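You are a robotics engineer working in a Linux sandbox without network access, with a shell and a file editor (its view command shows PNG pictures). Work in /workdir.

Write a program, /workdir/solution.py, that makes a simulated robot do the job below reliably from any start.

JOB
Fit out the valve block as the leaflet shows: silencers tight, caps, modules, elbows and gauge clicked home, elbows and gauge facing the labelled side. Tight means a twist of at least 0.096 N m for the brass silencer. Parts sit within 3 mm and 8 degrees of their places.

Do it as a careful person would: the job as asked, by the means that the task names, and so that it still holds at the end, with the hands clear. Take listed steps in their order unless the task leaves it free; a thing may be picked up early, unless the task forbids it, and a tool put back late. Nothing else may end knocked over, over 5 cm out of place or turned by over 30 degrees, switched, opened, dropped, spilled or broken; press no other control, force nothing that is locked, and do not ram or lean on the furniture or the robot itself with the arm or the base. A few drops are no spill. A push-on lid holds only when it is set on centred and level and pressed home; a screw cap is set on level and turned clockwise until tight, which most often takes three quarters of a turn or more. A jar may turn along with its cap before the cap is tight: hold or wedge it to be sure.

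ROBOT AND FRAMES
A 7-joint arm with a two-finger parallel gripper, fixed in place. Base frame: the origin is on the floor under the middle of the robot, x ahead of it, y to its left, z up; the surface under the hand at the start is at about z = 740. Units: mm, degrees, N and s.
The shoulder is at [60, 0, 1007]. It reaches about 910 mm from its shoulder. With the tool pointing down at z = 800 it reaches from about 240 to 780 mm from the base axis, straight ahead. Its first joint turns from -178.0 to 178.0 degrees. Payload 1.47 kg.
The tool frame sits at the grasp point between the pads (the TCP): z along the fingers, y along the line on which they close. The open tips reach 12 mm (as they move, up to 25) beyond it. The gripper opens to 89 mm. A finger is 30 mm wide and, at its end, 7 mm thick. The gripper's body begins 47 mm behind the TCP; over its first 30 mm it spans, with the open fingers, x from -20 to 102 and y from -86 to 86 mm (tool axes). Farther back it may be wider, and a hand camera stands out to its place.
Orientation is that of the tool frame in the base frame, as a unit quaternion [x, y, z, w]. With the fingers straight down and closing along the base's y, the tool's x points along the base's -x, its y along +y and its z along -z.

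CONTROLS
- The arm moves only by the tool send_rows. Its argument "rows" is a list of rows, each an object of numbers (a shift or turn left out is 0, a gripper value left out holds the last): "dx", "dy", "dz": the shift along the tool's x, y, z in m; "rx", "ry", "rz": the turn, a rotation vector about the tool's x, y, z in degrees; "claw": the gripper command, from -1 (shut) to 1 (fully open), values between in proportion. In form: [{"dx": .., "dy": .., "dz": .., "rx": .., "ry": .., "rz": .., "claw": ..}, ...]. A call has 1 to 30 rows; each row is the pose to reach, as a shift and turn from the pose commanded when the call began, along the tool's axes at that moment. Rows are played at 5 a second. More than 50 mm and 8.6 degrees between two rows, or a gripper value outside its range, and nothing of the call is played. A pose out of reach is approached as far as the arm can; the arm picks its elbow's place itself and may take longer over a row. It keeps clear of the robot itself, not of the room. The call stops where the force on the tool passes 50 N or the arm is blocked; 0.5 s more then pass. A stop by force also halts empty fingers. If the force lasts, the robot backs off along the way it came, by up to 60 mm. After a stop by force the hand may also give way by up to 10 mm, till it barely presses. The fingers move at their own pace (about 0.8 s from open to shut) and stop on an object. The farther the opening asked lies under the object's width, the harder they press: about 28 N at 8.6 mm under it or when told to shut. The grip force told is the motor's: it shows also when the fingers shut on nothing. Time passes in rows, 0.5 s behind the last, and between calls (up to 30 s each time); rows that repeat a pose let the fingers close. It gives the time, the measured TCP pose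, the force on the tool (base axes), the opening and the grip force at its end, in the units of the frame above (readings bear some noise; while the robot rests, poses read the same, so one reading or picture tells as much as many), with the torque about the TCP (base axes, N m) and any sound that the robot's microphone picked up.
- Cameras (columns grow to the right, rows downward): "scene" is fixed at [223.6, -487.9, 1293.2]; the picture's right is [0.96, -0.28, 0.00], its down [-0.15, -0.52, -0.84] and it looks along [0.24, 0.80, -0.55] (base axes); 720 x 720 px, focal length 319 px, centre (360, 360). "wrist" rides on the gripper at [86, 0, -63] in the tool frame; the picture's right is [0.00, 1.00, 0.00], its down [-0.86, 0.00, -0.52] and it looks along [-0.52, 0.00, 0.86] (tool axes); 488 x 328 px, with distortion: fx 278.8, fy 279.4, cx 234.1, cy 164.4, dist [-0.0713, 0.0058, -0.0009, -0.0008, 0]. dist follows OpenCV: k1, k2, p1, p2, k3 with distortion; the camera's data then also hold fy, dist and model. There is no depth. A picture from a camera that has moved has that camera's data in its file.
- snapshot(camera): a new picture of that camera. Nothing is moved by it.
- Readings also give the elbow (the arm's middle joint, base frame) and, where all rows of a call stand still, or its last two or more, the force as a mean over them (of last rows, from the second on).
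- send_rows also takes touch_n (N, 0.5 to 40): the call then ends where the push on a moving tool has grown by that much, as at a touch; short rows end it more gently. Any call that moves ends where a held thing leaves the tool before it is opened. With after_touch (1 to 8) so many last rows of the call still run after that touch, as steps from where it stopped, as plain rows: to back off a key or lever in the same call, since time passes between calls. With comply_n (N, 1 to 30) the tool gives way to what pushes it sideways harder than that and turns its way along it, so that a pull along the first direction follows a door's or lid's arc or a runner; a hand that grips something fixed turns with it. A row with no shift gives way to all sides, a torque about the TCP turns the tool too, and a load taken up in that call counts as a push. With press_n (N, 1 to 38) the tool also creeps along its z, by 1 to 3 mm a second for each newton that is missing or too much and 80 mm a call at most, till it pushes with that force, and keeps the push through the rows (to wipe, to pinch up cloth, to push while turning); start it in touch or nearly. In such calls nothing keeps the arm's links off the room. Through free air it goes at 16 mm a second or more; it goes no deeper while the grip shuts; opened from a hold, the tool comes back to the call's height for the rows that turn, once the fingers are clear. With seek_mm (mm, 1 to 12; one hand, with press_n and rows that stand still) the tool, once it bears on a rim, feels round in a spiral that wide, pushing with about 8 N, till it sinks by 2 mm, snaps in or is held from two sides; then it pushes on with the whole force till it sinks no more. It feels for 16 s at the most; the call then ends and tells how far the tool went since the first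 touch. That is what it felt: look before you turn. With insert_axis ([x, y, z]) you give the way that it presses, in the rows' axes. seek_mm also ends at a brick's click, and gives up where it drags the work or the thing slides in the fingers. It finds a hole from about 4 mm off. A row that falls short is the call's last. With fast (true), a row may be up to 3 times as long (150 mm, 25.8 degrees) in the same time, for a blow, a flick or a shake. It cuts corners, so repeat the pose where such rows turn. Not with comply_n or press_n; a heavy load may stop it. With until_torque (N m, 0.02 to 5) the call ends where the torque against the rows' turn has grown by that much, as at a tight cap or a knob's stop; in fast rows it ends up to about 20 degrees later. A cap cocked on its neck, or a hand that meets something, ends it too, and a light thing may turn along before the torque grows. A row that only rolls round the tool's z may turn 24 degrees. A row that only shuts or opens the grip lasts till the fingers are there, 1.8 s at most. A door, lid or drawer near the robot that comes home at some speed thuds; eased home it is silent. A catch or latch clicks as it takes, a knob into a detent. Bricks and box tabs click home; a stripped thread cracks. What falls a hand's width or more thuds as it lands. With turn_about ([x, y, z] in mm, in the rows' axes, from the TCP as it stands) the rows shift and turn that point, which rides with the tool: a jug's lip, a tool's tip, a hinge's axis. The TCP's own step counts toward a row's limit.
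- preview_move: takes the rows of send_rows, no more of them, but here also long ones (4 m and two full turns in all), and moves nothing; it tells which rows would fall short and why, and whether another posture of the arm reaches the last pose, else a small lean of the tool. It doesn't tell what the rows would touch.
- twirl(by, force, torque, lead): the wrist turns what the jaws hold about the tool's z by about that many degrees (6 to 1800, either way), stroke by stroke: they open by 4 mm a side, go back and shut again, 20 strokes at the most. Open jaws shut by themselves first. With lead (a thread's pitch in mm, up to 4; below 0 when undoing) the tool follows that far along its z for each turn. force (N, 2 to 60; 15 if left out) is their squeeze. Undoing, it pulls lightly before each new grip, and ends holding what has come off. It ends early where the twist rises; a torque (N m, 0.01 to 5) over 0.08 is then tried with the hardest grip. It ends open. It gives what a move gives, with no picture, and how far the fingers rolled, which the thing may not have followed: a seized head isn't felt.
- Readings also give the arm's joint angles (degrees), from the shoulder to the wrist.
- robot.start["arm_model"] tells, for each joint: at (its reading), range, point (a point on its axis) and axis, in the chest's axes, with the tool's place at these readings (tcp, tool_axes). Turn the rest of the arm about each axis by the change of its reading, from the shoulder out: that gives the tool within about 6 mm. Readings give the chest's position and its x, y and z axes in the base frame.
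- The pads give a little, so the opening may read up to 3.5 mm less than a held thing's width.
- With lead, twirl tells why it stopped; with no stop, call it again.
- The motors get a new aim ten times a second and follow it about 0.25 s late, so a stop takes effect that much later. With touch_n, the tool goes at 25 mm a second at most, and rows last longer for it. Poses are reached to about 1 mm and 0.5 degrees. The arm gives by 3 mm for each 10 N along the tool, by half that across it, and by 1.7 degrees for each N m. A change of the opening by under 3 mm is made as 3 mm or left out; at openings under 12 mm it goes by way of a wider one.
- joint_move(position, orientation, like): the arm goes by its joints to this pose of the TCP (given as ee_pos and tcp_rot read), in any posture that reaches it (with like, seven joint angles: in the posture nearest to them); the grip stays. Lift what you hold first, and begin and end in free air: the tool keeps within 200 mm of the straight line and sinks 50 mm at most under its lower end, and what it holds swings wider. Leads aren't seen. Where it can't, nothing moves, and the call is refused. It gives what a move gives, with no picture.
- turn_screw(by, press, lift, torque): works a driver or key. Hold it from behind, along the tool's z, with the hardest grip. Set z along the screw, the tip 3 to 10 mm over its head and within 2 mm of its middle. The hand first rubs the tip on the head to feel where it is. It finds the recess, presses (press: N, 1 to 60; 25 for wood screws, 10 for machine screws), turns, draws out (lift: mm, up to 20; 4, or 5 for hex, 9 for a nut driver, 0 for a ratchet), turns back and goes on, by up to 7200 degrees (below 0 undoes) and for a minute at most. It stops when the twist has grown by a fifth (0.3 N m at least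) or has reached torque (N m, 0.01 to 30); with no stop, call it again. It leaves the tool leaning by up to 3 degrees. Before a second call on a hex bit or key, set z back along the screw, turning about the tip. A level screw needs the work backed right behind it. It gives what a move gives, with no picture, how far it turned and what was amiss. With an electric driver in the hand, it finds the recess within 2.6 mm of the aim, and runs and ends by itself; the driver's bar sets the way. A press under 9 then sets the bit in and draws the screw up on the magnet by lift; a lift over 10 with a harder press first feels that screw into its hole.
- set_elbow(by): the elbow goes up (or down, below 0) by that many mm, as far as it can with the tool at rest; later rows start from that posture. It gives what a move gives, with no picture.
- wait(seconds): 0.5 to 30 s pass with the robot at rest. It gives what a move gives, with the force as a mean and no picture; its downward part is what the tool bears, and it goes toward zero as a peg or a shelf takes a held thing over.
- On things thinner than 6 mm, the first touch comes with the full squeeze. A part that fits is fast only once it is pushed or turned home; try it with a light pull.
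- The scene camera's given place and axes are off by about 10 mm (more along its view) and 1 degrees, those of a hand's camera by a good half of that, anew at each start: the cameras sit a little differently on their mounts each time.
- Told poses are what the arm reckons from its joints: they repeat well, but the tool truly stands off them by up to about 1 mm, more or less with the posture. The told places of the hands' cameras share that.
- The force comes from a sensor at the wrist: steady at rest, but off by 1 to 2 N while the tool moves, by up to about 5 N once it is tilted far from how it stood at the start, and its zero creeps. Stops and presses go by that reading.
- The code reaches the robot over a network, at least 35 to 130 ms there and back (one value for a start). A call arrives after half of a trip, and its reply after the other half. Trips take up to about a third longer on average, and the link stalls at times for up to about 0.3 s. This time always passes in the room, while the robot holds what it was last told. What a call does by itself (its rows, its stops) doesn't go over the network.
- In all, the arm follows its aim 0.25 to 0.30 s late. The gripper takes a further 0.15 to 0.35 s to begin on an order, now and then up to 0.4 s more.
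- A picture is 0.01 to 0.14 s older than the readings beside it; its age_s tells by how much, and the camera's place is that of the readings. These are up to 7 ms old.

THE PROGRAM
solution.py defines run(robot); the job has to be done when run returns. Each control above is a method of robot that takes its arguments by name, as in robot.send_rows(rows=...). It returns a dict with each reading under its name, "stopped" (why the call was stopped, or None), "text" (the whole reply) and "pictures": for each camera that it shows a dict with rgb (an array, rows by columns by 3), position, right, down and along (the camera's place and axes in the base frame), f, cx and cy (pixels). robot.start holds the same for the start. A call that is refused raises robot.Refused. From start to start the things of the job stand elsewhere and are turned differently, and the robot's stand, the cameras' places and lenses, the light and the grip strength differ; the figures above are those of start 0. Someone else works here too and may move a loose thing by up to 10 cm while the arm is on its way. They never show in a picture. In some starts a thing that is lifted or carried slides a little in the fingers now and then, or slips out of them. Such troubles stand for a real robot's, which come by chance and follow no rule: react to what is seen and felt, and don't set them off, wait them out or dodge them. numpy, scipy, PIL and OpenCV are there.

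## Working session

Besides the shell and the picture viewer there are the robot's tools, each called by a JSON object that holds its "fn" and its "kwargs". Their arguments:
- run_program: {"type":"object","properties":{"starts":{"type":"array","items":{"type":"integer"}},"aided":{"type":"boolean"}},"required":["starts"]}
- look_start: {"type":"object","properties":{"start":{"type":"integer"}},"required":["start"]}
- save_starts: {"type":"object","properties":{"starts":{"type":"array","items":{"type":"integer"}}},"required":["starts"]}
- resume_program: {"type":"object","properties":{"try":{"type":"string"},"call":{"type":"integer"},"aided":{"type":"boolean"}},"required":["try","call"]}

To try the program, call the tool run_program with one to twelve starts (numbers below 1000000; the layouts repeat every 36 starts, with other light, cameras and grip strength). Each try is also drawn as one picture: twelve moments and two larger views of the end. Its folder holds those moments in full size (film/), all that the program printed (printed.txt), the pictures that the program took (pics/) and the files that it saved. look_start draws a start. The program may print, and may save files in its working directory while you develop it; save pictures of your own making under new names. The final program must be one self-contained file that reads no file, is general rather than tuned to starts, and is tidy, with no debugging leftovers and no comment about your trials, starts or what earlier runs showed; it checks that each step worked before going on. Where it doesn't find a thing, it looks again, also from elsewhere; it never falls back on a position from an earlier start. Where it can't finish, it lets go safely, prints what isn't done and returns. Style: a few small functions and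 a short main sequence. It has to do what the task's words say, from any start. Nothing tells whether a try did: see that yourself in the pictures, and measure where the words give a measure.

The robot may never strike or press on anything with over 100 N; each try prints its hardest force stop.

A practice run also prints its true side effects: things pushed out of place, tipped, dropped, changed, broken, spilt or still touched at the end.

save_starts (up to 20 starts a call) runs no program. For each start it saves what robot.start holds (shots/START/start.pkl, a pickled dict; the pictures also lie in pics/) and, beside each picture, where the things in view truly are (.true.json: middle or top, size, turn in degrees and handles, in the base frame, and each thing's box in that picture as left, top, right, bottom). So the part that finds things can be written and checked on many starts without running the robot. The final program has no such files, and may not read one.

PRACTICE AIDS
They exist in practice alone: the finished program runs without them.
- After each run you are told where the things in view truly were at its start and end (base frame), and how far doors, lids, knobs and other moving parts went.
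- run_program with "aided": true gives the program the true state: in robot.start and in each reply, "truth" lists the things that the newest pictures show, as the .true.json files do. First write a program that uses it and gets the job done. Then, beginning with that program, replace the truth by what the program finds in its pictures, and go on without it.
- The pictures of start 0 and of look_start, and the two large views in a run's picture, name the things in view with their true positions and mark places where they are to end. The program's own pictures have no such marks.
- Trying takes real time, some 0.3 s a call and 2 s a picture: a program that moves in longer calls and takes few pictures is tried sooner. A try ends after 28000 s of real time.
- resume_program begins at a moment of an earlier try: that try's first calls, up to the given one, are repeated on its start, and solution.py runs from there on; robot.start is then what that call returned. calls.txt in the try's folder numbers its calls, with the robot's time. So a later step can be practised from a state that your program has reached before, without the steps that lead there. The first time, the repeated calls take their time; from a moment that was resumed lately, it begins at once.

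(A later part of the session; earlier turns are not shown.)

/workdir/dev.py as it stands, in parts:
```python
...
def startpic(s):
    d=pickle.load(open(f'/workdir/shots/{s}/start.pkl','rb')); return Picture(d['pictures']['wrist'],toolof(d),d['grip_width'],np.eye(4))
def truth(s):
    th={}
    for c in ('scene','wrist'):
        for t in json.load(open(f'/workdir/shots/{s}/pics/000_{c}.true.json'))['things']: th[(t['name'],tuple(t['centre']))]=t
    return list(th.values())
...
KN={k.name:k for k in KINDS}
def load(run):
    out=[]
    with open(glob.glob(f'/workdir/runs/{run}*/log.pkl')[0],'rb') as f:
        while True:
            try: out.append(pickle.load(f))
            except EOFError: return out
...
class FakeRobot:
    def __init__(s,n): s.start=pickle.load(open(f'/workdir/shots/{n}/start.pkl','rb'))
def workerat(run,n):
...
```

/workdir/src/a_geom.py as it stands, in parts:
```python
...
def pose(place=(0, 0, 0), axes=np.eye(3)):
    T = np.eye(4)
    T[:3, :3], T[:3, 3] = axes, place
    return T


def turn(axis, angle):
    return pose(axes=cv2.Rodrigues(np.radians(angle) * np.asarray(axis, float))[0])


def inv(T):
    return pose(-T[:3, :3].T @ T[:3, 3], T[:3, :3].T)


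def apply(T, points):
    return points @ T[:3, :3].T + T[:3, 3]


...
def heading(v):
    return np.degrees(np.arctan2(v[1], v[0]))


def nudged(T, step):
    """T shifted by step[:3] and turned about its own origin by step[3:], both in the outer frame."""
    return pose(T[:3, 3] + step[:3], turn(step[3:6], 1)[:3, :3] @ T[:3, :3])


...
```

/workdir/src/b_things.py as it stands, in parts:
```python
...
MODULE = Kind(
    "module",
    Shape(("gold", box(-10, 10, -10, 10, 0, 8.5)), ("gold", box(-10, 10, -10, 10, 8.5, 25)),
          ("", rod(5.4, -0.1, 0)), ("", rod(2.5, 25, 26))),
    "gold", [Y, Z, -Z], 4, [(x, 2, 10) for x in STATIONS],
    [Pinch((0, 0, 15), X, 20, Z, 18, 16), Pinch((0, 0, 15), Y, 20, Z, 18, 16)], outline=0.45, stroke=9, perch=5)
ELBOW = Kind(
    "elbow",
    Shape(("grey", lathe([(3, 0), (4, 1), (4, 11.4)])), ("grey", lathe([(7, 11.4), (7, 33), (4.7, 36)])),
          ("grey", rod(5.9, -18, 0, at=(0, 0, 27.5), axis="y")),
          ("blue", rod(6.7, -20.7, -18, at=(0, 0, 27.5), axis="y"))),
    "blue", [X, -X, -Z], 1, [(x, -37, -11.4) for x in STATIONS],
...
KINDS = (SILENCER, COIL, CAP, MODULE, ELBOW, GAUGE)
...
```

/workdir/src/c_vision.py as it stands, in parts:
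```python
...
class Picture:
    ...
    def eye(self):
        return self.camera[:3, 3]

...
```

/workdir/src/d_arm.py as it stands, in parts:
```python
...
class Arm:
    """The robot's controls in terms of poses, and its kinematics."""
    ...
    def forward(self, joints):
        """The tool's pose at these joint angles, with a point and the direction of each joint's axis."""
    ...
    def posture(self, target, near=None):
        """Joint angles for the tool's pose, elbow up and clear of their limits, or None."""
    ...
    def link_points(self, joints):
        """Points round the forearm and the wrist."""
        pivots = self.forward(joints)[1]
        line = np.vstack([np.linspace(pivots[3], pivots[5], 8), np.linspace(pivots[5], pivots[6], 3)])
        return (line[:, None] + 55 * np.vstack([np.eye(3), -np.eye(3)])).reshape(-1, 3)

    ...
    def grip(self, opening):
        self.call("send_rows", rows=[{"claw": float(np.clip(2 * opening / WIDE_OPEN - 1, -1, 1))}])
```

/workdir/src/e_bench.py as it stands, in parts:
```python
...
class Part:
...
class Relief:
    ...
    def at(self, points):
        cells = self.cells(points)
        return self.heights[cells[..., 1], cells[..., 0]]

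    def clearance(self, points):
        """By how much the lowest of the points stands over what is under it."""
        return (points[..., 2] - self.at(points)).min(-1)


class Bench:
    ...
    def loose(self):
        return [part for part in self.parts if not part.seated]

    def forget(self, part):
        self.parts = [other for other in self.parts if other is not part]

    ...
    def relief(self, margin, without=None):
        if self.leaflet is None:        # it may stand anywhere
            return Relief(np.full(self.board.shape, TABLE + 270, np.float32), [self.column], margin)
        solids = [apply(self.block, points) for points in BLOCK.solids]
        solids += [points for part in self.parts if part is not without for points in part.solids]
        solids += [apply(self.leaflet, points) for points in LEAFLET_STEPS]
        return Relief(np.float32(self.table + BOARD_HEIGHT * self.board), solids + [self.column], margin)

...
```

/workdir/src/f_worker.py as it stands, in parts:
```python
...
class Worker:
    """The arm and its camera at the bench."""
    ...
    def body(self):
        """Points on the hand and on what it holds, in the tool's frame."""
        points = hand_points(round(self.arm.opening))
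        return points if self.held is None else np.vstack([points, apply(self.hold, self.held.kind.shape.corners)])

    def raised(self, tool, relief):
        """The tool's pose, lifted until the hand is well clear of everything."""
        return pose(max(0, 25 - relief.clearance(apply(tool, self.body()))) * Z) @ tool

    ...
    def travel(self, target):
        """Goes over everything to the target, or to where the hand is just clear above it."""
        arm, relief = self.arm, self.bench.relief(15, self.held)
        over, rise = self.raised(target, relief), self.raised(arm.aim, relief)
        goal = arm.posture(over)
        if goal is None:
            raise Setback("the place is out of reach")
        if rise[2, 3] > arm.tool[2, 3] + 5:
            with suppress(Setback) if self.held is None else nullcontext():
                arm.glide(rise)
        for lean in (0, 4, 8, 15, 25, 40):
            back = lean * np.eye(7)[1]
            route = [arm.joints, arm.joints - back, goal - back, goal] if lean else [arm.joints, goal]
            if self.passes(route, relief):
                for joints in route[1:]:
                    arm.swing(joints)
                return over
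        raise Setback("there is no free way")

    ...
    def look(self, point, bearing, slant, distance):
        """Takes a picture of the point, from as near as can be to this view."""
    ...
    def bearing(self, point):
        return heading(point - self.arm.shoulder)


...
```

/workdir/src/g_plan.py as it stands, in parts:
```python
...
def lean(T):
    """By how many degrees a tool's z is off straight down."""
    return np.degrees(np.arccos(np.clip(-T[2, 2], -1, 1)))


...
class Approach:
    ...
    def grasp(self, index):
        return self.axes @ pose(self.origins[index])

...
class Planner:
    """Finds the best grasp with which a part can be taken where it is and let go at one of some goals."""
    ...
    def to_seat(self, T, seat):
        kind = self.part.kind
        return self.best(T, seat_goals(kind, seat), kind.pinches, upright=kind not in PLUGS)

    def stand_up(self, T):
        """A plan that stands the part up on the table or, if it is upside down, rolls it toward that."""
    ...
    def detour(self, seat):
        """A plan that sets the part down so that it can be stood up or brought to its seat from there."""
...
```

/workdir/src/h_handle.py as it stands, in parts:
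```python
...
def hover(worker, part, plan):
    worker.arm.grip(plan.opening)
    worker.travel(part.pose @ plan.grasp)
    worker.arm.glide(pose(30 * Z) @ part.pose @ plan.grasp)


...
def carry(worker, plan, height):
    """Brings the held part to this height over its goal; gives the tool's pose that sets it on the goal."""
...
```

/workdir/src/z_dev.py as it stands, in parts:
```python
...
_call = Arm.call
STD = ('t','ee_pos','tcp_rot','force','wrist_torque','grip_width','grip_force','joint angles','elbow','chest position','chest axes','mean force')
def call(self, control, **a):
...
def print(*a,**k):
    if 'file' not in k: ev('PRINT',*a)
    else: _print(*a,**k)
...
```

```bash
cd /workdir && ls shots | tr '\n' ' '; ls tmp | tr '\n' ' '; echo; cat src/a_geom.py src/b_things.py
```

```text
0 1 10 11 12 13 14 15 16 17 18 19 2 3 4 5 6 7 8 9 a.png b.png blocks.pkl c1.py c10.py c11.py c12.py c13.py c14.py c15.py c16.py c17.py c18.py c2.py c20.py c21.py c22.py c23.py c24.py c25.py c26.py c27.py c28.py c29.py c3.py c30.py c4.py c5.py c6.py c7.py c8.py c9.py e00.png e01.png e02.png e03.png e04.png e05.png e06.png e07.png e08.png e09.png e1.py e10.png e10.py e11.png e11.py e12.png e12.py e13.png e13.py e14.png e14.py e15.png e15.py e16.png e16.py e17.png e17.py e18.png e18.py e19.png e19.py e2.py e20.png e20.py e21.png e21.py e22.png e23.png e24.png e25.png e3.py e4.py e5.py e6.py e7.py e8.py e9.py g1.py g2.py g3.py g5.py lint.py m.png main1.py main2.py main3.py main4.py o1.txt o2.txt sol_018.py sol_019.py summ.sh w.png 
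"""Fits out the valve block: silencers, coils, caps, modules, elbows and gauge, in the leaflet's order.

Poses are 4 x 4 matrices in the base frame; lengths are in mm and angles in degrees.
"""
import itertools
import re
from contextlib import nullcontext, suppress
from dataclasses import dataclass, replace
from functools import cache, cached_property, partial

import cv2
import numpy as np
from scipy.spatial import ConvexHull
from scipy.spatial.transform import Rotation

X, Y, Z = np.eye(3)


# ---------------------------------------------------------------- geometry

def unit(v):
    return v / np.maximum(np.linalg.norm(v, axis=-1, keepdims=True), 1e-9)


def pose(place=(0, 0, 0), axes=np.eye(3)):
    T = np.eye(4)
    T[:3, :3], T[:3, 3] = axes, place
    return T


def turn(axis, angle):
    return pose(axes=cv2.Rodrigues(np.radians(angle) * np.asarray(axis, float))[0])


def inv(T):
    return pose(-T[:3, :3].T @ T[:3, 3], T[:3, :3].T)


def apply(T, points):
    return points @ T[:3, :3].T + T[:3, 3]


def rotvec(T):
    return Rotation.from_matrix(T[:3, :3]).as_rotvec(degrees=True)


def heading(v):
    return np.degrees(np.arctan2(v[1], v[0]))


def nudged(T, step):
    """T shifted by step[:3] and turned about its own origin by step[3:], both in the outer frame."""
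    return pose(T[:3, 3] + step[:3], turn(step[3:6], 1)[:3, :3] @ T[:3, :3])


def nudged_about(T, point, step):
    """The same, turned about this point of T's own frame."""
    return nudged(T @ pose(point), step) @ pose(-point)


def grid(xs, ys, zs):
    return np.array(list(itertools.product(xs, ys, zs)), float)


def box(x0, x1, y0, y1, z0, z1):
    return grid((x0, x1), (y0, y1), (z0, z1))


def lathe(profile, at=(0, 0, 0), axis="z", sides=20):
    """A round solid from its (radius, height) profile."""
    a = np.linspace(0, 2 * np.pi, sides, endpoint=False)
    points = np.vstack([np.c_[r * np.cos(a), r * np.sin(a), np.full(sides, h)] for r, h in profile])
    return (points[:, [0, 2, 1]] if axis == "y" else points) + at


def rod(radius, start, end, **where):
    return lathe([(radius, start), (radius, end)], **where)


class Shape:
    """A union of convex, coloured solids, with sample points on its edges and faces."""

    def __init__(self, *solids, spacing=1.5):
        self.solids = [points for _, points in solids]
        self.corners = np.vstack(self.solids)
        self.centre = (self.corners.min(0) + self.corners.max(0)) / 2
        self.radius = np.linalg.norm(self.corners - self.centre, axis=1).max()
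        planes, edges, faces, self.colours = [], [], [], []
        for colour, points in solids:
            hull = ConvexHull(points)
            planes.append(np.unique(hull.equations.round(5), axis=0))
            edges += self._edge_samples(hull, spacing)
            samples = self._face_samples(hull, 2 * spacing)
            faces += samples
            self.colours += [colour] * len(samples)
        self.first_planes = np.cumsum([0] + [len(p) for p in planes[:-1]])
        self.planes, self.edges, self.faces = np.vstack(planes), np.array(edges), np.array(faces)
        self.colours, self.spot_area = np.array(self.colours), (2 * spacing) ** 2

    @staticmethod
    def _edge_samples(hull, spacing):
        """Rows of: point, the edge's stretch that it stands for, the normals of the two faces."""
        rows = []
        for i, j in np.ndindex(len(hull.simplices), 3):
            k = hull.neighbors[i, j]
            n, m = hull.equations[i, :3], hull.equations[k, :3]
            if k > i and n @ m < 0.9999:
                a, b = hull.points[np.delete(hull.simplices[i], j)]
                count = max(1, round(np.linalg.norm(b - a) / spacing))
                rows += [(a + (b - a) * (s + 0.5) / count, (b - a) / count, n, m) for s in range(count)]
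        return rows

    @staticmethod
    def _face_samples(hull, spacing):
        """Rows of: point, normal; spread evenly over the surface."""
        rng = np.random.default_rng(0)
        corners = hull.points[hull.simplices]
        area = np.linalg.norm(np.cross(corners[:, 1] - corners[:, 0], corners[:, 2] - corners[:, 0]), axis=1) / 2
        count = int(np.ceil(area.sum() / spacing ** 2))
        chosen = np.searchsorted(np.cumsum(area), (np.arange(count) + 0.5) * area.sum() / count)
        return [(rng.dirichlet((2, 2, 2)) @ corners[i], hull.equations[i, :3]) for i in chosen]

    def distance(self, points):
        """A lower bound of each point's distance from the shape; below 0 inside."""
        heights = points @ self.planes[:, :3].T + self.planes[:, 3]
        return np.maximum.reduceat(heights, self.first_planes, axis=-1).min(-1)

    def hides(self, points, eye):
        """Whether the shape lies between each point and the eye."""
        near = points @ self.planes[:, :3].T + self.planes[:, 3] + 0.08
        far = self.planes[:, :3] @ eye + self.planes[:, 3] + 0.08
        share = near / (near - far + 1e-12)
        enter = np.where(near > 0, np.where(far > 0, 2, share), 0)
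        leave = np.where((near <= 0) & (far > 0), share, 1)
        return (np.maximum.reduceat(enter, self.first_planes, axis=1)
                < np.minimum.reduceat(leave, self.first_planes, axis=1)).any(1)

    def seen_edges(self, eye):
        """The outline and the sharp edges that show from the eye, as points and stretches."""
        points, stretch, n, m = self.edges.transpose(1, 0, 2)
        sight = eye - points
        a, b = (sight * n).sum(1) > 0, (sight * m).sum(1) > 0
        index = np.flatnonzero((a != b) | (a & ((n * m).sum(1) < 0.6)))
        index = index[~self.hides(points[index], eye)]
        return points[index], stretch[index]

    def seen_faces(self, eye):
        """Surface points that show from the eye, their colours and how squarely they face it."""
        points, normals = self.faces.transpose(1, 0, 2)
        facing = (unit(eye - points) * normals).sum(1)
        index = np.flatnonzero(facing > 0.15)
        index = index[~self.hides(points[index], eye)]
        return points[index], self.colours[index], facing[index]


# ---------------------------------------------------------------- the things of the job
# The block's frame: origin in the middle of its top, x to the right, y away from the labelled side.
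# A part's frame: origin under its axis, z up and y to the back when it is fitted.

TABLE = 740
STATIONS = (-78, -26, 26, 78)
BLOCK_HEIGHT = 35
PORTS = [(x, -37, 4.6) for x in STATIONS] + [(-138, -30, 5.2), (138, -30, 5.2), (134, 32, 4.6)]
STEMS = [("", lathe([(5, 0), (5, 43.3), (3.8, 44.5)], at=(x, 34, 0), sides=12)) for x in STATIONS]
RIMS = [("", rod(r, 0, 0.1, at=(x, y, 0))) for x, y, r in PORTS]
PORT_RIMS = Shape(*RIMS)
BLOCK_TOP = Shape(("", box(-160, 160, -55, 55, -0.2, 0)), *STEMS, *RIMS, spacing=4)
BLOCK = Shape(("", box(-160, 160, -55, 55, -35, 0)), ("", box(-177, 177, -61, 61, -35, -29)),
              ("", box(-136, -90, 55, 100, -35, -8)), ("", box(-96, 96, -6, 48, 0, 3)), *STEMS, spacing=20)
SLOPE = turn(X, -27)                # of the leaflet, which stands on the table and leans back
LEAFLET = Shape(("", apply(SLOPE, box(-210, 210, 0, 1, 0, 297))), spacing=6)
LEAFLET_PRINT = apply(SLOPE, box(-215, 215, 0, 1, 12, 302))
LEAFLET_STAND = Shape(("", np.vstack([LEAFLET.corners, LEAFLET.corners * (1, 1, 0)])), spacing=50)
LEAFLET_STEPS = [box(-214, 214, 0.46 * z - 2, 200, 0, z + 10) for z in range(0, 270, 10)]


class Pinch:
    """A way to take a part: the middle between the pads, their closing line and the patch that they may bear on."""

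    def __init__(self, middle, closing, width, along, length, breadth, sure=True):
        self.frame = pose(middle, np.transpose([np.cross(closing, along), closing, along]))
        self.patch = grid(np.linspace(-0.5, 0.5, 3) * breadth, [0], np.linspace(-0.5, 0.5, 9) * length)
        self.width, self.sure = width, sure       # sure: the part doesn't turn as the fingers close


def round_pinches(height, width, length):
    return [Pinch((0, 0, height), turn(Z, yaw)[:3, 0], width, Z, length, 0) for yaw in range(0, 180, 15)]


@dataclass(eq=False)
class Kind:
    name: str
    shape: Shape
    colour: str                 # by which it is spotted
    ups: list                   # how it can rest; the usual way first
    symmetry: int               # in how many turns about its z it looks the same
    seats: list                 # its places, in the block's frame
    pinches: list
    outline: float              # the share of its edges that shows in a picture, at the least
    stroke: float               # how high over its seat it is when it meets the port, the stem or the pin
    perch: float                # and when it has gone in as far as it does without force
    girth: float = np.inf       # how far from its axis it bears on the table, at the most

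    def __post_init__(self):
        self.rests = [self.resting(up) for up in self.ups]
        self.mark = self.shape.faces[self.shape.colours == self.colour, 0].mean(0)

    def bottom(self, T):
        """The height of the surface on which the part would rest in this pose."""
        corners = self.shape.corners.copy()
        corners[:, :2] /= np.maximum(np.linalg.norm(corners[:, :2], axis=1, keepdims=True) / self.girth, 1)
        return apply(T, corners)[:, 2].min()

    def resting(self, up):
        """The pose in which the part rests on z = 0, over the origin, with this direction of it pointing up."""
        up = unit(np.array(up, float))
        across = unit(np.cross(up, X if abs(up[0]) < 0.5 else Y))
        T = pose(axes=np.array([across, np.cross(up, across), up]))
        return pose((*-apply(T, self.shape.centre)[:2], -self.bottom(T))) @ T

    def tipped(self, now, up, share):
        """The pose on z = 0 this far on the way from one direction up to another; None if it wouldn't fall on from there."""
        axis, angle = unit(np.cross(now, up)), np.degrees(np.arccos(now @ up))
        before, past, there = (self.resting(apply(turn(axis, share * angle - back), now)) for back in (12, 11, 0))
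        return there if share == 1 or apply(past, self.shape.centre)[2] < apply(before, self.shape.centre)[2] else None

    def rest_at(self, T):
        """The number of the way of resting that is nearest to the pose, and the part's axis that points up in it."""
        ups = [(number, turn(Z, angle)[:3, :3] @ rest[2, :3]) for number, rest in enumerate(self.rests)
               for angle in range(0, 360, 360 // self.symmetry)]
        return max(ups, key=lambda up: T[2, :3] @ up[1])

    def fits(self, agreement):
        return agreement.colour > 0.6 and agreement.outline > self.outline

    def may_fit(self, agreement):
        """Allows for glare, and for a part that is mostly hidden."""
        return agreement.visible < 0.5 or (agreement.colour > 0.2 and agreement.outline > 0.85 * self.outline)


SILENCER = Kind(
    "silencer",
    Shape(("gold", lathe([(3.6, 0), (4.4, 1), (4.4, 8)])), ("gold", rod(10.4, 8, 17, sides=6)),
          ("gold", lathe([(8.3, 17), (7.4, 36.5), (6, 38)]))),
    "gold", [(1, 0, -0.05), (0, 1, -0.05), -Z], 6, [(-138, -30, -8), (138, -30, -8)],
    round_pinches(28, 16.4, 18), outline=0.42, stroke=8, perch=4.5, girth=8.7)
COIL = Kind(
    "coil",
    Shape(("black", box(-14, 14, -15, 15, 0, 34)), ("black", box(-14, 14, -45, -15, 0, 8.3)),
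          ("gold", lathe([(4.8, 8.3), (4.8, 16), (3.8, 17)], at=(0, -32, 0))),
          ("black", rod(5.5, -0.1, 34.1)), ("", box(-11, 11, -15.1, -15, 21, 31))),
    "black", [Z, X, -X, -Y, -Z, (0, 0.65, -0.76)], 1, [(x, 34, 1) for x in STATIONS],
    [Pinch((0, -2, 21), X, 28, Z, 22, 22), Pinch((0, 0, 27), Y, 30, Z, 12, 22), Pinch((0, 0, 17), Z, 34, Y, 24, 22)],
    outline=0.52, stroke=43.5, perch=0)
CAP = Kind(
    "cap",
    Shape(("red", rod(8.8, 0, 14)), ("", rod(5.3, -0.1, 0))),
    "red", [Z, X, -Z], 36, [(x, 34, 35) for x in STATIONS],
    round_pinches(8, 17.5, 10), outline=0.52, stroke=9.5, perch=5)
MODULE = Kind(
    "module",
    Shape(("gold", box(-10, 10, -10, 10, 0, 8.5)), ("gold", box(-10, 10, -10, 10, 8.5, 25)),
          ("", rod(5.4, -0.1, 0)), ("", rod(2.5, 25, 26))),
    "gold", [Y, Z, -Z], 4, [(x, 2, 10) for x in STATIONS],
    [Pinch((0, 0, 15), X, 20, Z, 18, 16), Pinch((0, 0, 15), Y, 20, Z, 18, 16)], outline=0.45, stroke=9, perch=5)
ELBOW = Kind(
    "elbow",
    Shape(("grey", lathe([(3, 0), (4, 1), (4, 11.4)])), ("grey", lathe([(7, 11.4), (7, 33), (4.7, 36)])),
          ("grey", rod(5.9, -18, 0, at=(0, 0, 27.5), axis="y")),
          ("blue", rod(6.7, -20.7, -18, at=(0, 0, 27.5), axis="y"))),
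    "blue", [X, -X, -Z], 1, [(x, -37, -11.4) for x in STATIONS],
    [Pinch((0, -6.85, 27.5), Y, 27.7, Z, 12, 0), Pinch((0, 0, 24), X, 14, Z, 17, 0)], outline=0.36, stroke=11.4, perch=3.5)
GAUGE = Kind(
    "gauge",
    Shape(("black", rod(20, -10, 10, at=(0, 0, 41), axis="y", sides=32)), ("gold", rod(7, 11.4, 22)),
          ("gold", lathe([(3, 0), (4, 1), (4, 11.4)])), ("white", rod(18, -10.4, -10, at=(0, 0, 41), axis="y", sides=32))),
    "black", [Y, -Y, (0.91, 0, 0.41), (-0.91, 0, 0.41)], 1, [(134, 32, -11.4)],
    [Pinch((0, 0, 41), X, 40, Y, 18, 0), Pinch((0, 0, 41), Y, 20, Z, 26, 26)], outline=0.5, stroke=11.4, perch=3.5)
KINDS = (SILENCER, COIL, CAP, MODULE, ELBOW, GAUGE)
PLUGS = (SILENCER, ELBOW, GAUGE)        # these can stand in their ports, but not on the table


def tip_reach(opening):
    """How far the fingertips stand beyond the TCP."""
    return np.sqrt(52.9 ** 2 - ((opening - 20) / 2) ** 2) - 27.4


def finger_boxes(opening):
    """Both fingers, as boxes in the tool's frame."""
    tip, y = tip_reach(opening), opening / 2
    boxes = [box(-15.5, 15.5, y, y + 7, tip - 42, tip), box(-8, 8, y, y + 13, tip - 42, tip - 11),
             box(-14, 14, y, y + 17, tip - 75, tip - 42), box(-7, 7, y, 53 + 0.72 * y, tip - 80, tip - 52)]
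    return [points * (1, side, 1) for points in boxes for side in (1, -1)]


HAND_BOXES = [box(-25, 25, -52, 52, -77, -47), box(-37, 37, -52, 52, -160, -77), box(-57, -30, -22, 22, -120, -80),
              box(66, 97, -19, 19, -103, -60), box(97, 109, -19, 19, -103, -68), box(37, 66, -12, 12, -130, -85),
              box(-42, 42, -42, 42, -220, -160)]


def skin(corners, spacing):
    """Points all over a box."""
    low, high = corners.min(0), corners.max(0)
    points = grid(*(np.linspace(a, b, int((b - a) / spacing) + 2) for a, b in zip(low, high)))
    return points[((points == low) | (points == high)).any(1)]


@cache
def finger_points(opening):
    return np.vstack([skin(corners, 4) for corners in finger_boxes(opening)[:4]])


@cache
def finger_tips(opening):
    """Points on the lower edges of the pads and of their backs."""
    tip, y = tip_reach(opening), opening / 2
    pads = [(x, y + out, tip) for x in np.linspace(-15.5, 15.5, 5) for out in (0, 7)]
    points = np.array(pads + [(x, y + 7, tip - 20) for x in (-15.5, 15.5)] + [(x, y + 13, tip - 11) for x in (-8, 0, 8)])
    return np.vstack([points, points * (1, -1, 1)])


@cache
def hand_points(opening):
    return np.vstack([finger_points(opening)] + [skin(corners, 9) for corners in finger_boxes(opening)[4:] + HAND_BOXES])
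```

{"fn": "save_starts", "kwargs": {"starts": [20,21,22,23,24,25,26,27,28,29]}}

```text
shots/20: start.pkl, pics/000_scene.true.json, pics/000_wrist.true.json
shots/21: start.pkl, pics/000_scene.true.json, pics/000_wrist.true.json
shots/22: start.pkl, pics/000_scene.true.json, pics/000_wrist.true.json
shots/23: start.pkl, pics/000_scene.true.json, pics/000_wrist.true.json
shots/24: start.pkl, pics/000_scene.true.json, pics/000_wrist.true.json
shots/25: start.pkl, pics/000_scene.true.json, pics/000_wrist.true.json
shots/26: start.pkl, pics/000_scene.true.json, pics/000_wrist.true.json
shots/27: start.pkl, pics/000_scene.true.json, pics/000_wrist.true.json
shots/28: start.pkl, pics/000_scene.true.json, pics/000_wrist.true.json
shots/29: start.pkl, pics/000_scene.true.json, pics/000_wrist.true.json
```

```bash
cd /workdir && cat > tmp/k1.py <<'E'
exec(open('/workdir/dev.py').read())
for t in truth(20): print({k:v for k,v in t.items() if k not in('box',)})
d=pickle.load(open('shots/20/start.pkl','rb')); print(d['arm_model']['range'], d['chest position'])
E
python tmp/k1.py | cut -c1-220; cat tmp/g5.py | head -50; cat tmp/c30.py | head -50
```

```text
{'name': 'valve coil', 'centre': [564.0, 463.0, 757.0], 'size': [28.0, 60.0, 34.0], 'yaw': 0.0, 'tilt': 0, 'foot_top_z': [740.0, 774.0]}
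{'name': 'valve coil', 'centre': [336.0, 32.0, 757.0], 'size': [28.0, 60.0, 34.0], 'yaw': 60.0, 'tilt': 0, 'foot_top_z': [740.0, 774.0]}
{'name': 'valve coil', 'centre': [357.0, 273.0, 757.0], 'size': [28.0, 60.0, 34.0], 'yaw': 21.0, 'tilt': 0, 'foot_top_z': [740.0, 774.0]}
{'name': 'valve coil', 'centre': [420.0, 333.0, 757.0], 'size': [28.0, 60.0, 34.0], 'yaw': 168.0, 'tilt': 0, 'foot_top_z': [740.0, 774.0]}
{'name': 'brass silencer', 'centre': [602.0, -22.0, 749.0], 'size': [21.0, 18.0, 38.0], 'yaw': -136.0, 'tilt': 93, 'foot_top_z': [739.0, 759.0]}
{'name': 'brass silencer', 'centre': [688.0, -273.0, 749.0], 'size': [21.0, 18.0, 38.0], 'yaw': 121.0, 'tilt': 93, 'foot_top_z': [739.0, 759.0]}
{'name': 'coil cap', 'centre': [420.0, 413.0, 747.0], 'size': [18.0, 18.0, 14.0], 'yaw': 31.0, 'tilt': 0, 'foot_top_z': [740.0, 754.0]}
{'name': 'coil cap', 'centre': [293.0, 272.0, 747.0], 'size': [18.0, 18.0, 14.0], 'yaw': 101.0, 'tilt': 0, 'foot_top_z': [740.0, 754.0]}
{'name': 'coil cap', 'centre': [553.0, 243.0, 747.0], 'size': [18.0, 18.0, 14.0], 'yaw': 68.0, 'tilt': 0, 'foot_top_z': [740.0, 754.0]}
{'name': 'coil cap', 'centre': [313.0, 415.0, 747.0], 'size': [18.0, 18.0, 14.0], 'yaw': -150.0, 'tilt': 0, 'foot_top_z': [740.0, 754.0]}
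{'name': 'indicator module', 'centre': [624.0, 150.0, 750.0], 'size': [20.0, 20.0, 26.0], 'yaw': 99.0, 'tilt': 90, 'foot_top_z': [740.0, 760.0]}
{'name': 'indicator module', 'centre': [385.0, 112.0, 750.0], 'size': [20.0, 20.0, 26.0], 'yaw': -117.0, 'tilt': 90, 'foot_top_z': [740.0, 760.0]}
{'name': 'indicator module', 'centre': [554.0, 339.0, 750.0], 'size': [20.0, 20.0, 26.0], 'yaw': 4.0, 'tilt': 90, 'foot_top_z': [740.0, 760.0]}
{'name': 'indicator module', 'centre': [370.0, -43.0, 750.0], 'size': [20.0, 20.0, 26.0], 'yaw': 163.0, 'tilt': 90, 'foot_top_z': [740.0, 760.0]}
{'name': 'air elbow', 'centre': [560.0, -204.0, 747.0], 'size': [14.0, 28.0, 36.0], 'yaw': 53.0, 'tilt': 90, 'foot_top_z': [740.0, 754.0]}
{'name': 'air elbow', 'centre': [681.0, -391.0, 747.0], 'size': [14.0, 28.0, 36.0], 'yaw': -6.0, 'tilt': 90, 'foot_top_z': [740.0, 754.0]}
[[-175.0, 175.0], [-116.0, 118.0], [-175.0, 175.0], [-3.0, 181.0], [-175.0, 175.0], [-95.0, 178.0], [-175.0, 175.0]] [0.1, -0.0, 1007.1]
import glob,re,numpy as np
for d in sorted(glob.glob('/workdir/runs/01[5-9]_start*')):
    try: T=open(d+'/trace.txt').read().split('\n'); E=open(d+'/events.txt').read().split('\n')
    except: continue
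    for i,l in enumerate(T):
        if 'left the tool' in l:
            P=lambda l:np.array(eval(re.search(r'\} (\[[^\]]*\]) F',l).group(1))); t=lambda l:float(l.split()[0])
            g=[e for e in E if ' grasp ' in e and float(e.split()[0])<=t(l)][-1]
            k=[e for e in E if ' inspect ' in e and float(e.split()[0])<=t(l)][-1].split()[3]
            nx=[e for e in E if ' inspect '+k in e and float(e.split()[0])>t(l)]
            c=np.array([float(v) for v in re.search(r'\[([^\]]*)\]',nx[0]).group(1).split()]) if nx else None
            print(d[-11:],k,l.split()[3],'after %.0fs'%(t(l)-float(g.split()[0])),P(T[i-1]).round(),P(l).round(),'%.1fs'%(t(l)-t(T[i-1])),'next',c is not None and (c.round(),round(np.linalg.norm((c-P(l))[:2]))))
exec(open('/workdir/dev.py').read())
for run,n in (('019_start40',721),('019_start45',301),('019_start37',606),('019_start37',413)):
    w,L=workerat(run,n); B=w.bench; ps=[pic(L[n]),pic(L[n+1])]; c=ps[0].onto(ps[0].lens[:2,2],750)
    part=min(B.loose(),key=lambda q:np.linalg.norm(q.centre-c)); B.parts.remove(part); part=recognised(B,part,ps); part.pose=levelled(part.kind,part.pose,B.table)
    print(run,part.kind.name,part.centre,part.pose[2,:3],[(round(m.colour,2),round(m.outline,2)) for m in (B.compare(p,part) for p in ps)],B.overlaps(part,B.parts)); B.parts.append(part)
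    t=time.time(); a=Planner(w,part).stand_up(part.pose); print(a and 'up %.0f w%.0f lean %.0f/%.0f %s'%(a.cost,a.pinch.width,lean(part.pose@a.grasp),lean(a.goal@a.grasp),a.goal[2,:3]),'%.0fs'%(time.time()-t))
```

```bash
cd /workdir && cat > tmp/k2.py <<'E'
exec(open('/workdir/dev.py').read())
out={}
for d in sorted(glob.glob('runs/01[89]_start*'))+sorted(glob.glob('runs/01[5-7]_start*')):
    s=int(d.split('start')[1])%36
    if s in out or not os.path.exists(d+'/log.pkl'): continue
    with open(d+'/log.pkl','rb') as f:
        for i in range(26):
            try: r=pickle.load(f)
            except EOFError: break
    if r['leaflet'] is None: continue
    out[s]={k:r[k] for k in ('block','leaflet','parts','board','mount')}
    rel=inv(r['block'])@r['leaflet']
    print(s,r['block'][:3,3],heading(r['block'][:3,0]).round(),rel[:3,3],heading(rel[:3,0]).round(1),len(r['parts']))
pickle.dump(out,open('tmp/layouts.pkl','wb'))
E
python tmp/k2.py
```

```text
10 [488.3  346.65 774.66] -45.0 [ 55.08 234.52 -34.78] -4.5 17
11 [540.11 199.86 774.4 ] -90.0 [-72.92 240.37 -34.36] -0.5 19
12 [381.3  381.77 774.4 ] -45.0 [-70.06 192.06 -34.15] 1.6 18
13 [ 490.07 -101.27  774.8 ] -90.0 [  0.82 213.17 -34.72] -8.1 19
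14 [ 490.   -199.91  774.71] -90.0 [-61.63 204.82 -34.82] 5.9 19
15 [487.57 275.74 774.21] -45.0 [-48.8  228.31 -34.44] 0.1 19
16 [589.44 -49.91 774.59] -90.0 [ 41.07 199.73 -34.57] 4.8 19
17 [381.18 382.06 774.86] -45.0 [-33.07 226.8  -35.  ] 0.2 18
6 [ 439.48 -200.18  774.76] -90.0 [ 60.14 197.12 -34.9 ] -9.0 19
7 [489.94 -98.85 774.42] -90.0 [-90.95 222.07 -34.46] 8.3 19
18 [ 440.01 -150.03  775.  ] -90.0 [ -6.19 175.83 -35.01] 1.6 19
19 [439.76 -49.62 774.67] -90.0 [  2.99 252.73 -35.  ] -1.9 18
0 [452.48 310.86 774.19] -45.0 [  7.56 210.07 -35.03] -7.8 18
1 [490.39 -49.33 774.71] -90.0 [-30.22 187.92 -35.  ] -2.7 19
2 [ 438.92 -150.6   774.5 ] -90.0 [-23.21 210.95 -35.01] -2.8 18
3 [487.47 416.67 774.19] -45.0 [-68.63 194.87 -35.01] -6.1 19
4 [452.84 381.76 774.75] -45.0 [131.39 203.84 -35.02] -1.5 18
5 [489.85 249.99 774.71] -90.0 [ 93.33 257.72 -35.01] -0.1 19
8 [ 639.46 -100.25  774.59] -90.0 [-118.36  224.57  -35.01] -8.6 18
9 [488.74 275.46 774.68] -45.0 [ 34.11 215.27 -35.02] -5.6 19
```

```bash
cd /workdir && cat > tmp/kin.py <<'E'
exec(open('/workdir/dev.py').read())
import zlib, traceback
LAY=pickle.load(open('/workdir/tmp/layouts.pkl','rb'))
class KinRobot:
    class Refused(Exception): pass
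    def __init__(s,n):
        s.start=pickle.load(open(f'/workdir/shots/{n}/start.pkl','rb')); s.m=Arm(s); s.q=np.array(s.start['joint angles']); s.w=89; s.width=0; s.T=s.m.tool; s.log=[]
        s.m.limits=np.array(s.start['arm_model']['range'],float).T+[[2],[-2]]
    def reply(s,stopped=None,text=''):
        return {'ee_pos':s.T[:3,3].tolist(),'tcp_rot':Rotation.from_matrix(s.T[:3,:3]).as_quat().tolist(),'joint angles':s.q.tolist(),'grip_width':s.w,'force':[0,0,0],'stopped':stopped,'text':text}
    def joint_move(s,position,orientation,like):
        s.q=np.array(like); s.T=pose(position,Rotation.from_quat(orientation).as_matrix()); s.log.append(s.q); return s.reply()
    def wait(s,seconds): return s.reply()
    def send_rows(s,rows,**o):
        T0=s.T
        for r in rows:
            if 'claw' in r: s.w=max((r['claw']+1)/2*89,s.width if r['claw']==-1 else 0); continue
            T=T0@nudged(np.eye(4),np.array([r[k] for k in ('dx','dy','dz','rx','ry','rz')])*(1e3,1e3,1e3,1,1,1))
            q=s.m.posture(T,s.q)
            if q is None: return s.reply(text='out of reach')
            s.q,s.T=q,T; s.log.append(q)
        return s.reply()
def kin(n,block=None,leaflet=None):
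    w=Worker(KinRobot(n)); B=w.bench
    if block is None:
        r=LAY[n]; B.block,B.leaflet=r['block'],r['leaflet']; B.parts=[Part(KN[q[0]],q[1],q[3],q[2]) for q in r['parts']]
        B.board=np.unpackbits(np.frombuffer(zlib.decompress(r['board']),np.uint8)).reshape(B.board.shape)>0
    else: B.block,B.leaflet=block,block@pose(leaflet)
    return w
STEPS=[(k,p) for k in KINDS for p in k.seats]
def seatup(w,n):
    B=w.bench
    for k,p in STEPS[:n]:
        l=[q for q in B.loose() if q.kind is k]
        if l: B.forget(l[0])
        B.parts.append(Part(k,B.block@pose(p),seated=True))
    return B.block@pose(STEPS[n][1])
def kin_take(w,part,plan):
    hover(w,part,plan); w.arm.robot.width=plan.pinch.width; grasp(w,part,plan)
def kin_inspect(w,part):
    for sw in (-45,45): w.look(part.centre,w.bearing(part.centre)+sw,35,170)
Worker.photograph=lambda s:None
check_grip=lambda w:None
E
cat > tmp/k3.py <<'E'
exec(open('/workdir/tmp/kin.py').read())
for n,blk,kind,step,c in ((20,(490,0,775),MODULE,13,(370,-43)),(26,(440,-100,775),ELBOW,16,(330,-54))):
  for yaw in ((163-90,163+90,163,163+180) if n==20 else (-98-90,-98+90,-98,-98+180)):
   for rest in kind.rests[:1 if n==20 else 2]:
    w=kin(n,pose(blk)@turn(Z,-90),(0,200,-35)); seat=seatup(w,step)
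    part=Part(kind,pose((*c,740))@turn(Z,yaw)@rest); w.bench.parts.append(part)
    kin_inspect(w,part)
    P=Planner(w,part); plan=P.to_seat(part.pose,seat); what='seat'
    if not plan: plan=P.stand_up(part.pose); what='up'
    if not plan: plan=P.detour(seat); what='detour'
    msg='ok'
    try: kin_take(w,part,plan); carry(w,plan,10)
    except Setback as e: msg=str(e)+' in '+traceback.extract_tb(e.__traceback__)[1].name
    print(n,'z',part.pose[:3,2],what,'%.0f'%plan.cost,'lean %.0f/%.0f'%(lean(part.pose@plan.grasp),lean(plan.goal@plan.grasp)),w.arm.posture(part.pose@plan.grasp).round(),w.arm.posture(plan.goal@plan.grasp).round(),msg)
E
time python tmp/k3.py
```

```text
20 z [-0.29 -0.96  0.  ] up 39 lean 60/30 [ -44.   21.   -0.  143.   56.   69. -164.] [-26.  19.  -0. 127. -15.  62. -16.] ok
20 z [0.29 0.96 0.  ] up 38 lean 30/60 [  9.   6.   0. 149. -38.  47. -32.] [ -3.  25.   0. 135. -54.  71. 161.] ok
20 z [ 0.96 -0.29  0.  ] up 27 lean 15/60 [ -9.   6.  -0. 146.   3.  43.   5.] [ -3.  24.   0. 136. -55.  70. 161.] ok
20 z [-0.96  0.29  0.  ] up 45 lean 15/60 [ -17.   -8.    1.  173.  -35.    0. -144.] [ -3.  24.   0. 136. -55.  70. 161.] the place is out of reach in kin_take
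26 z [-0.99  0.14  0.  ] detour 52 lean 0/0 [-11. -12.   0. 170.   0.  22.  -3.] [ -50.    2.    0.  154.    0.   24. -110.] ok
26 z [ 0.99 -0.14  0.  ] detour 48 lean 0/0 [-11.  -8.   0. 166.   0.  22.  -3.] [-50.   2.   0. 154.   0.  24.  70.] there is no free way in kin_take
26 z [ 0.99 -0.14  0.  ] detour 48 lean 0/0 [-11.  -8.   0. 166.   0.  22.  -3.] [-50.   2.   0. 154.   0.  24.  70.] there is no free way in kin_take
26 z [-0.99  0.14  0.  ] detour 52 lean 0/0 [-11. -12.   0. 170.   0.  22.  -3.] [ -50.    2.    0.  154.    0.   24. -110.] ok
26 z [-0.14 -0.99  0.  ] seat 35 lean 55/35 [ -46.   18.   -0.  143.   44.   68. -164.] [-39.  13.   0. 131.  30.  63.  31.] there is no free way in kin_take
26 z [0.14 0.99 0.  ] detour 50 lean 0/0 [ -9. -10.   0. 168.   0.  22.  89.] [ -50.    2.    0.  154.    0.   24. -110.] ok
26 z [0.14 0.99 0.  ] detour 50 lean 0/0 [ -9. -10.   0. 168.   0.  22. -91.] [-50.   2.   0. 154.   0.  24.  70.] ok
26 z [-0.14 -0.99  0.  ] seat 35 lean 55/35 [ -46.   18.   -0.  143.   44.   68. -164.] [ -2.  -1.   0. 152. -56.  44. -45.] there is no free way in kin_take
real	1m33.107s
user	1m32.551s
sys	0m0.568s
```

```bash
cd /workdir && cat > tmp/k4.py <<'E'
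exec(open('/workdir/tmp/kin.py').read())
for n,blk,kind,step,c,yaw,ri in ((20,(490,0,775),MODULE,13,(370,-43),343,0),(26,(440,-100,775),ELBOW,16,(330,-54),-188,1),(26,(440,-100,775),ELBOW,16,(330,-54),-98,0)):
    w=kin(n,pose(blk)@turn(Z,-90),(0,200,-35)); seat=seatup(w,step); arm=w.arm
    part=Part(kind,pose((*c,740))@turn(Z,yaw)@kind.rests[ri]); w.bench.parts.append(part)
    kin_inspect(w,part)
    P=Planner(w,part); plan=P.to_seat(part.pose,seat) or P.stand_up(part.pose) or P.detour(seat)
    arm.grip(plan.opening); T=part.pose@plan.grasp; rel=w.bench.relief(15)
    over=w.raised(T,rel); print('shoulder',arm.shoulder,'T',T[:3,3],T[:3,2],T[:3,0],'over',over[:3,3],arm.posture(T),arm.posture(over),'from',arm.joints)
    print([ (h,arm.posture(pose(h*Z)@T) is not None) for h in range(0,200,10)])
    g=arm.posture(over)
    if g is None: continue
    for q in np.linspace(arm.joints,g,12):
        b=apply(arm.forward(q)[0],w.body()); l=arm.link_points(q); print(q.round(),rel.clearance(b).round(),rel.clearance(l).round(), b[np.argmin(b[:,2]-rel.at(b))], l[np.argmin(l[:,2]-rel.at(l))])
E
time python tmp/k4.py
```

```text
shoulder [  60.1    0.  1007.1] T [361.09 -40.27 771.35] [ 0.25 -0.08 -0.97] [-0.92  0.28 -0.26] over [361.09 -40.27 813.19] [ -16.86   -7.79    1.23  172.63  -34.96    0.25 -143.69] None from [-10.02 -19.82  -0.04 162.37   4.87  34.84 128.89]
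[(0, True), (10, False), (20, False), (30, False), (40, False), (50, False), (60, False), (70, True), (80, True), (90, True), (100, True), (110, True), (120, True), (130, True), (140, True), (150, True), (160, True), (170, True), (180, True), (190, True)]
shoulder [  59.9    0.  1007.2] T [339.41 -55.32 769.36] [ 0. -0. -1.] [ 0.99 -0.14  0.  ] over [339.41 -55.32 803.34] [-11.19  -8.46   0.   166.47   0.    21.99  -3.2 ] [-11.19 -16.89   0.   165.67  -0.    31.24  -3.2 ] from [-13.85 -28.39  -0.06 169.33   4.69  36.61 128.71]
[(0, True), (10, True), (20, True), (30, True), (40, True), (50, True), (60, True), (70, True), (80, True), (90, True), (100, True), (110, True), (120, True), (130, True), (140, True), (150, True), (160, True), (170, True), (180, True), (190, True)]
[-14. -28.  -0. 169.   5.  37. 129.] 51.0 77.0 [323.45 -82.97 804.35] [ 144.11  -34.56 1103.8 ]
[-14. -27.  -0. 169.   4.  36. 117.] 49.0 75.0 [308.17 -45.27 802.75] [ 147.02  -34.63 1102.53]
[-13. -26.  -0. 169.   4.  36. 105.] 47.0 74.0 [309.4  -46.15 800.57] [ 149.92  -34.67 1101.19]
[-13. -25.  -0. 168.   3.  35.  93.] 44.0 83.0 [307.57 -53.98 798.05] [ 133.33  -17.27 1109.71]
[-13. -24.  -0. 168.   3.  35.  81.] 42.0 82.0 [307.94 -66.31 795.53] [ 136.95  -17.76 1109.19]
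[-13. -23.  -0. 168.   3.  34.  69.] 39.0 81.0 [369.5  -67.34 837.06] [ 140.56  -18.21 1108.59]
[-12. -22.  -0. 167.   2.  34.  57.] 6.0 81.0 [367.21 -53.4  803.62] [ 144.19  -18.64 1107.91]
[-12. -21.  -0. 167.   2.  33.  45.] 34.0 80.0 [369.3  -43.13 832.13] [ 147.81  -19.04 1107.16]
[-12. -20.  -0. 167.   1.  33.  33.] 32.0 79.0 [366.93 -35.24 829.43] [ 151.44  -19.4  1106.33]
[-12. -19.  -0. 166.   1.  32.  21.] 29.0 98.0 [368.86 -32.16 826.67] [ 135.05  -26.98 1125.2 ]
[-11. -18.  -0. 166.   0.  32.   9.] 28.0 97.0 [330.93 -30.59 781.66] [ 138.27  -27.04 1123.78]
[-11. -17.   0. 166.  -0.  31.  -3.] 25.0 95.0 [357.63 -36.67 778.95] [ 141.48  -27.08 1122.29]
shoulder [  59.9    0.  1007.2] T [326.8  -76.8  769.29] [ 0.11  0.81 -0.57] [0.08 0.57 0.82] over [326.8  -76.8  805.66] [ -45.68   17.78   -0.38  143.48   44.31   67.69 -164.2 ] [ -46.35   10.84   -0.42  144.61   42.23   72.08 -160.14] from [-13.85 -28.39  -0.06 169.33   4.69  36.61 128.71]
[(0, True), (10, True), (20, True), (30, True), (40, True), (50, True), (60, True), (70, True), (80, True), (90, True), (100, True), (110, True), (120, True), (130, True), (140, True), (150, True), (160, True), (170, True), (180, True), (190, True)]
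[-14. -28.  -0. 169.   5.  37. 129.] 50.0 77.0 [325.39 -85.89 804.35] [ 144.11  -34.56 1103.8 ]
[-17. -25.  -0. 167.   8.  40. 102.] 42.0 85.0 [326.77 -87.31 796.12] [ 135.87  -23.22 1112.48]
[-20. -21.  -0. 165.  12.  43.  76.] 34.0 86.0 [331.21 -83.88 788.34] [ 148.73  -32.29 1113.09]
[-23. -18.  -0. 163.  15.  46.  50.] 29.0 107.0 [331.39 -73.77 783.16] [ 140.24  -57.23 1133.97]
[-26. -14.  -0. 160.  18.  50.  24.] 27.0 118.0 [323.51 -64.1  781.21] [ 139.57  -38.81 1145.61]
[-29. -11.  -0. 158.  22.  53.  -3.] 28.0 136.0 [321.54 -52.83 782.3 ] [ 127.75  -67.83 1163.49]
[-32.  -7.  -0. 156.  25.  56. -29.] 14.0 138.0 [300.62 -80.15 767.91] [ 315.92 -139.95  878.31]
[-35.  -3.  -0. 154.  29.  59. -55.] 11.0 130.0 [312.87 -75.93 765.05] [ 314.97 -151.53  870.14]
[-37.   0.  -0. 151.  32.  62. -81.] 10.0 122.0 [301.47 -74.84 764.2 ] [ 313.89 -163.04  861.88]
[ -40.    4.   -0.  149.   35.   66. -108.] 9.0 114.0 [316.77 -73.51 763.22] [ 312.68 -174.59  853.54]
[ -43.    7.   -0.  147.   39.   69. -134.] 14.0 105.0 [336.96 -70.84 768.36] [ 311.3  -186.31  845.12]
[ -46.   11.   -0.  145.   42.   72. -160.] 25.0 97.0 [300.61 -61.96 779.  ] [ 309.7  -198.3   836.59]
real	0m16.517s
user	0m16.286s
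sys	0m0.228s
```

```bash
cd /workdir && python - <<'E'
L=[l.split() for l in open('runs/021_start21/calls.txt') if l[0].isdigit()]
for a,b in zip(L,L[1:]):
    if float(b[1])-float(a[1])>14 and b[3] not in('twirl',) and float(b[1])>1900: print(a,b)
E
ls runs/021_start21/pics | tail -5
```

```text
978_wrist.png
983_wrist.json
983_wrist.png
993_wrist.json
993_wrist.png
```

```bash
cd /workdir && python - <<'E'
L=[l.split() for l in open('runs/021_start21/calls.txt') if l[0].isdigit()]
for a,b in zip(L,L[1:]):
    if float(b[1])-float(a[1])>7 and b[3] not in('twirl',) and float(b[1])>1700: print(b[0],b[1],b[3],'%.0f'%(float(b[1])-float(a[1])),end='; ')
E
echo; ls runs/021_start21/pics/*.png | wc -l; ls runs/021_start21/pics/*_wrist.png | sed 's/.*\///; s/_.*//' | sort -n | tail -150 | tr '\n' ' '; cat runs/021_start21/pics/993_wrist.json | head -c 900
```

```text
1117 1869.6 joint_move 12; 1127 1894.3 send_rows 10; 1149 1944.3 joint_move 12; 1159 1969.3 send_rows 10; 1333 2233.0 joint_move 11; 1343 2258.0 send_rows 10; 1365 2308.3 joint_move 12; 1375 2334.1 send_rows 11; 1397 2385.9 joint_move 13; 1407 2411.8 send_rows 11; 1429 2463.1 joint_move 12; 1439 2489.2 send_rows 11; 1461 2538.3 joint_move 12; 1471 2563.1 send_rows 10; 1604 2765.5 send_rows 14; 
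235
649 654 659 664 668 678 698 703 708 713 718 728 743 748 753 760 797 802 807 812 817 827 840 845 849 855 887 892 897 902 907 916 931 937 941 953 958 963 968 973 978 983 993 1008 1013 1017 1026 1061 1067 1072 1077 1082 1091 1106 1111 1115 1124 1160 1165 1170 1175 1180 1185 1193 1198 1203 1208 1213 1218 1225 1230 1235 1241 1246 1255 1270 1275 1303 1308 1313 1319 1326 1335 1348 1353 1379 1384 1389 1394 1400 1405 1412 1417 1422 1427 1432 1437 1444 1450 1455 1460 1465 1470 1477 1482 1487 1492 1497 1503 1510 1515 1520 1525 1530 1535 1541 1561 1566 1575 1584 1601 1606 1633 1638 1643 1647 1652 1656 1659 1664 1670 1674 1681 1692 1697 1702 1712 1733 1738 1766 1772 1777 1782 1786 1795 1810 1815 1844 1849 1854 {"position": [230.6, 550.2, 899.5], "right": [-0.0004, 1.0, 0.0064], "down": [0.8741, 0.0035, -0.4857], "along": [-0.4857, 0.0054, -0.874], "f": 278.8, "cx": 234.1, "cy": 164.4, "fy": 279.4, "dist": [-0.0713, 0.0058, -0.0009, -0.0008, 0], "model": "radial", "age_s": 0.085}
```

```bash
cd /workdir && python - <<'E'
import cv2,numpy as np,json
ims=[]
for n in (1335,1348,1379,1384,1389,1394,1400,1405,1503,1510,1515,1520):
    im=cv2.imread(f'runs/021_start21/pics/{n}_wrist.png'); j=json.load(open(f'runs/021_start21/pics/{n}_wrist.json'))
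    cv2.putText(im,f"{n} {j['position']}",(3,14),0,0.45,(0,255,255),1); ims.append(im)
cv2.imwrite('tmp/a.png',np.vstack([np.hstack(ims[i:i+3]) for i in range(0,12,3)]))
E
```

```text
(no output)
```

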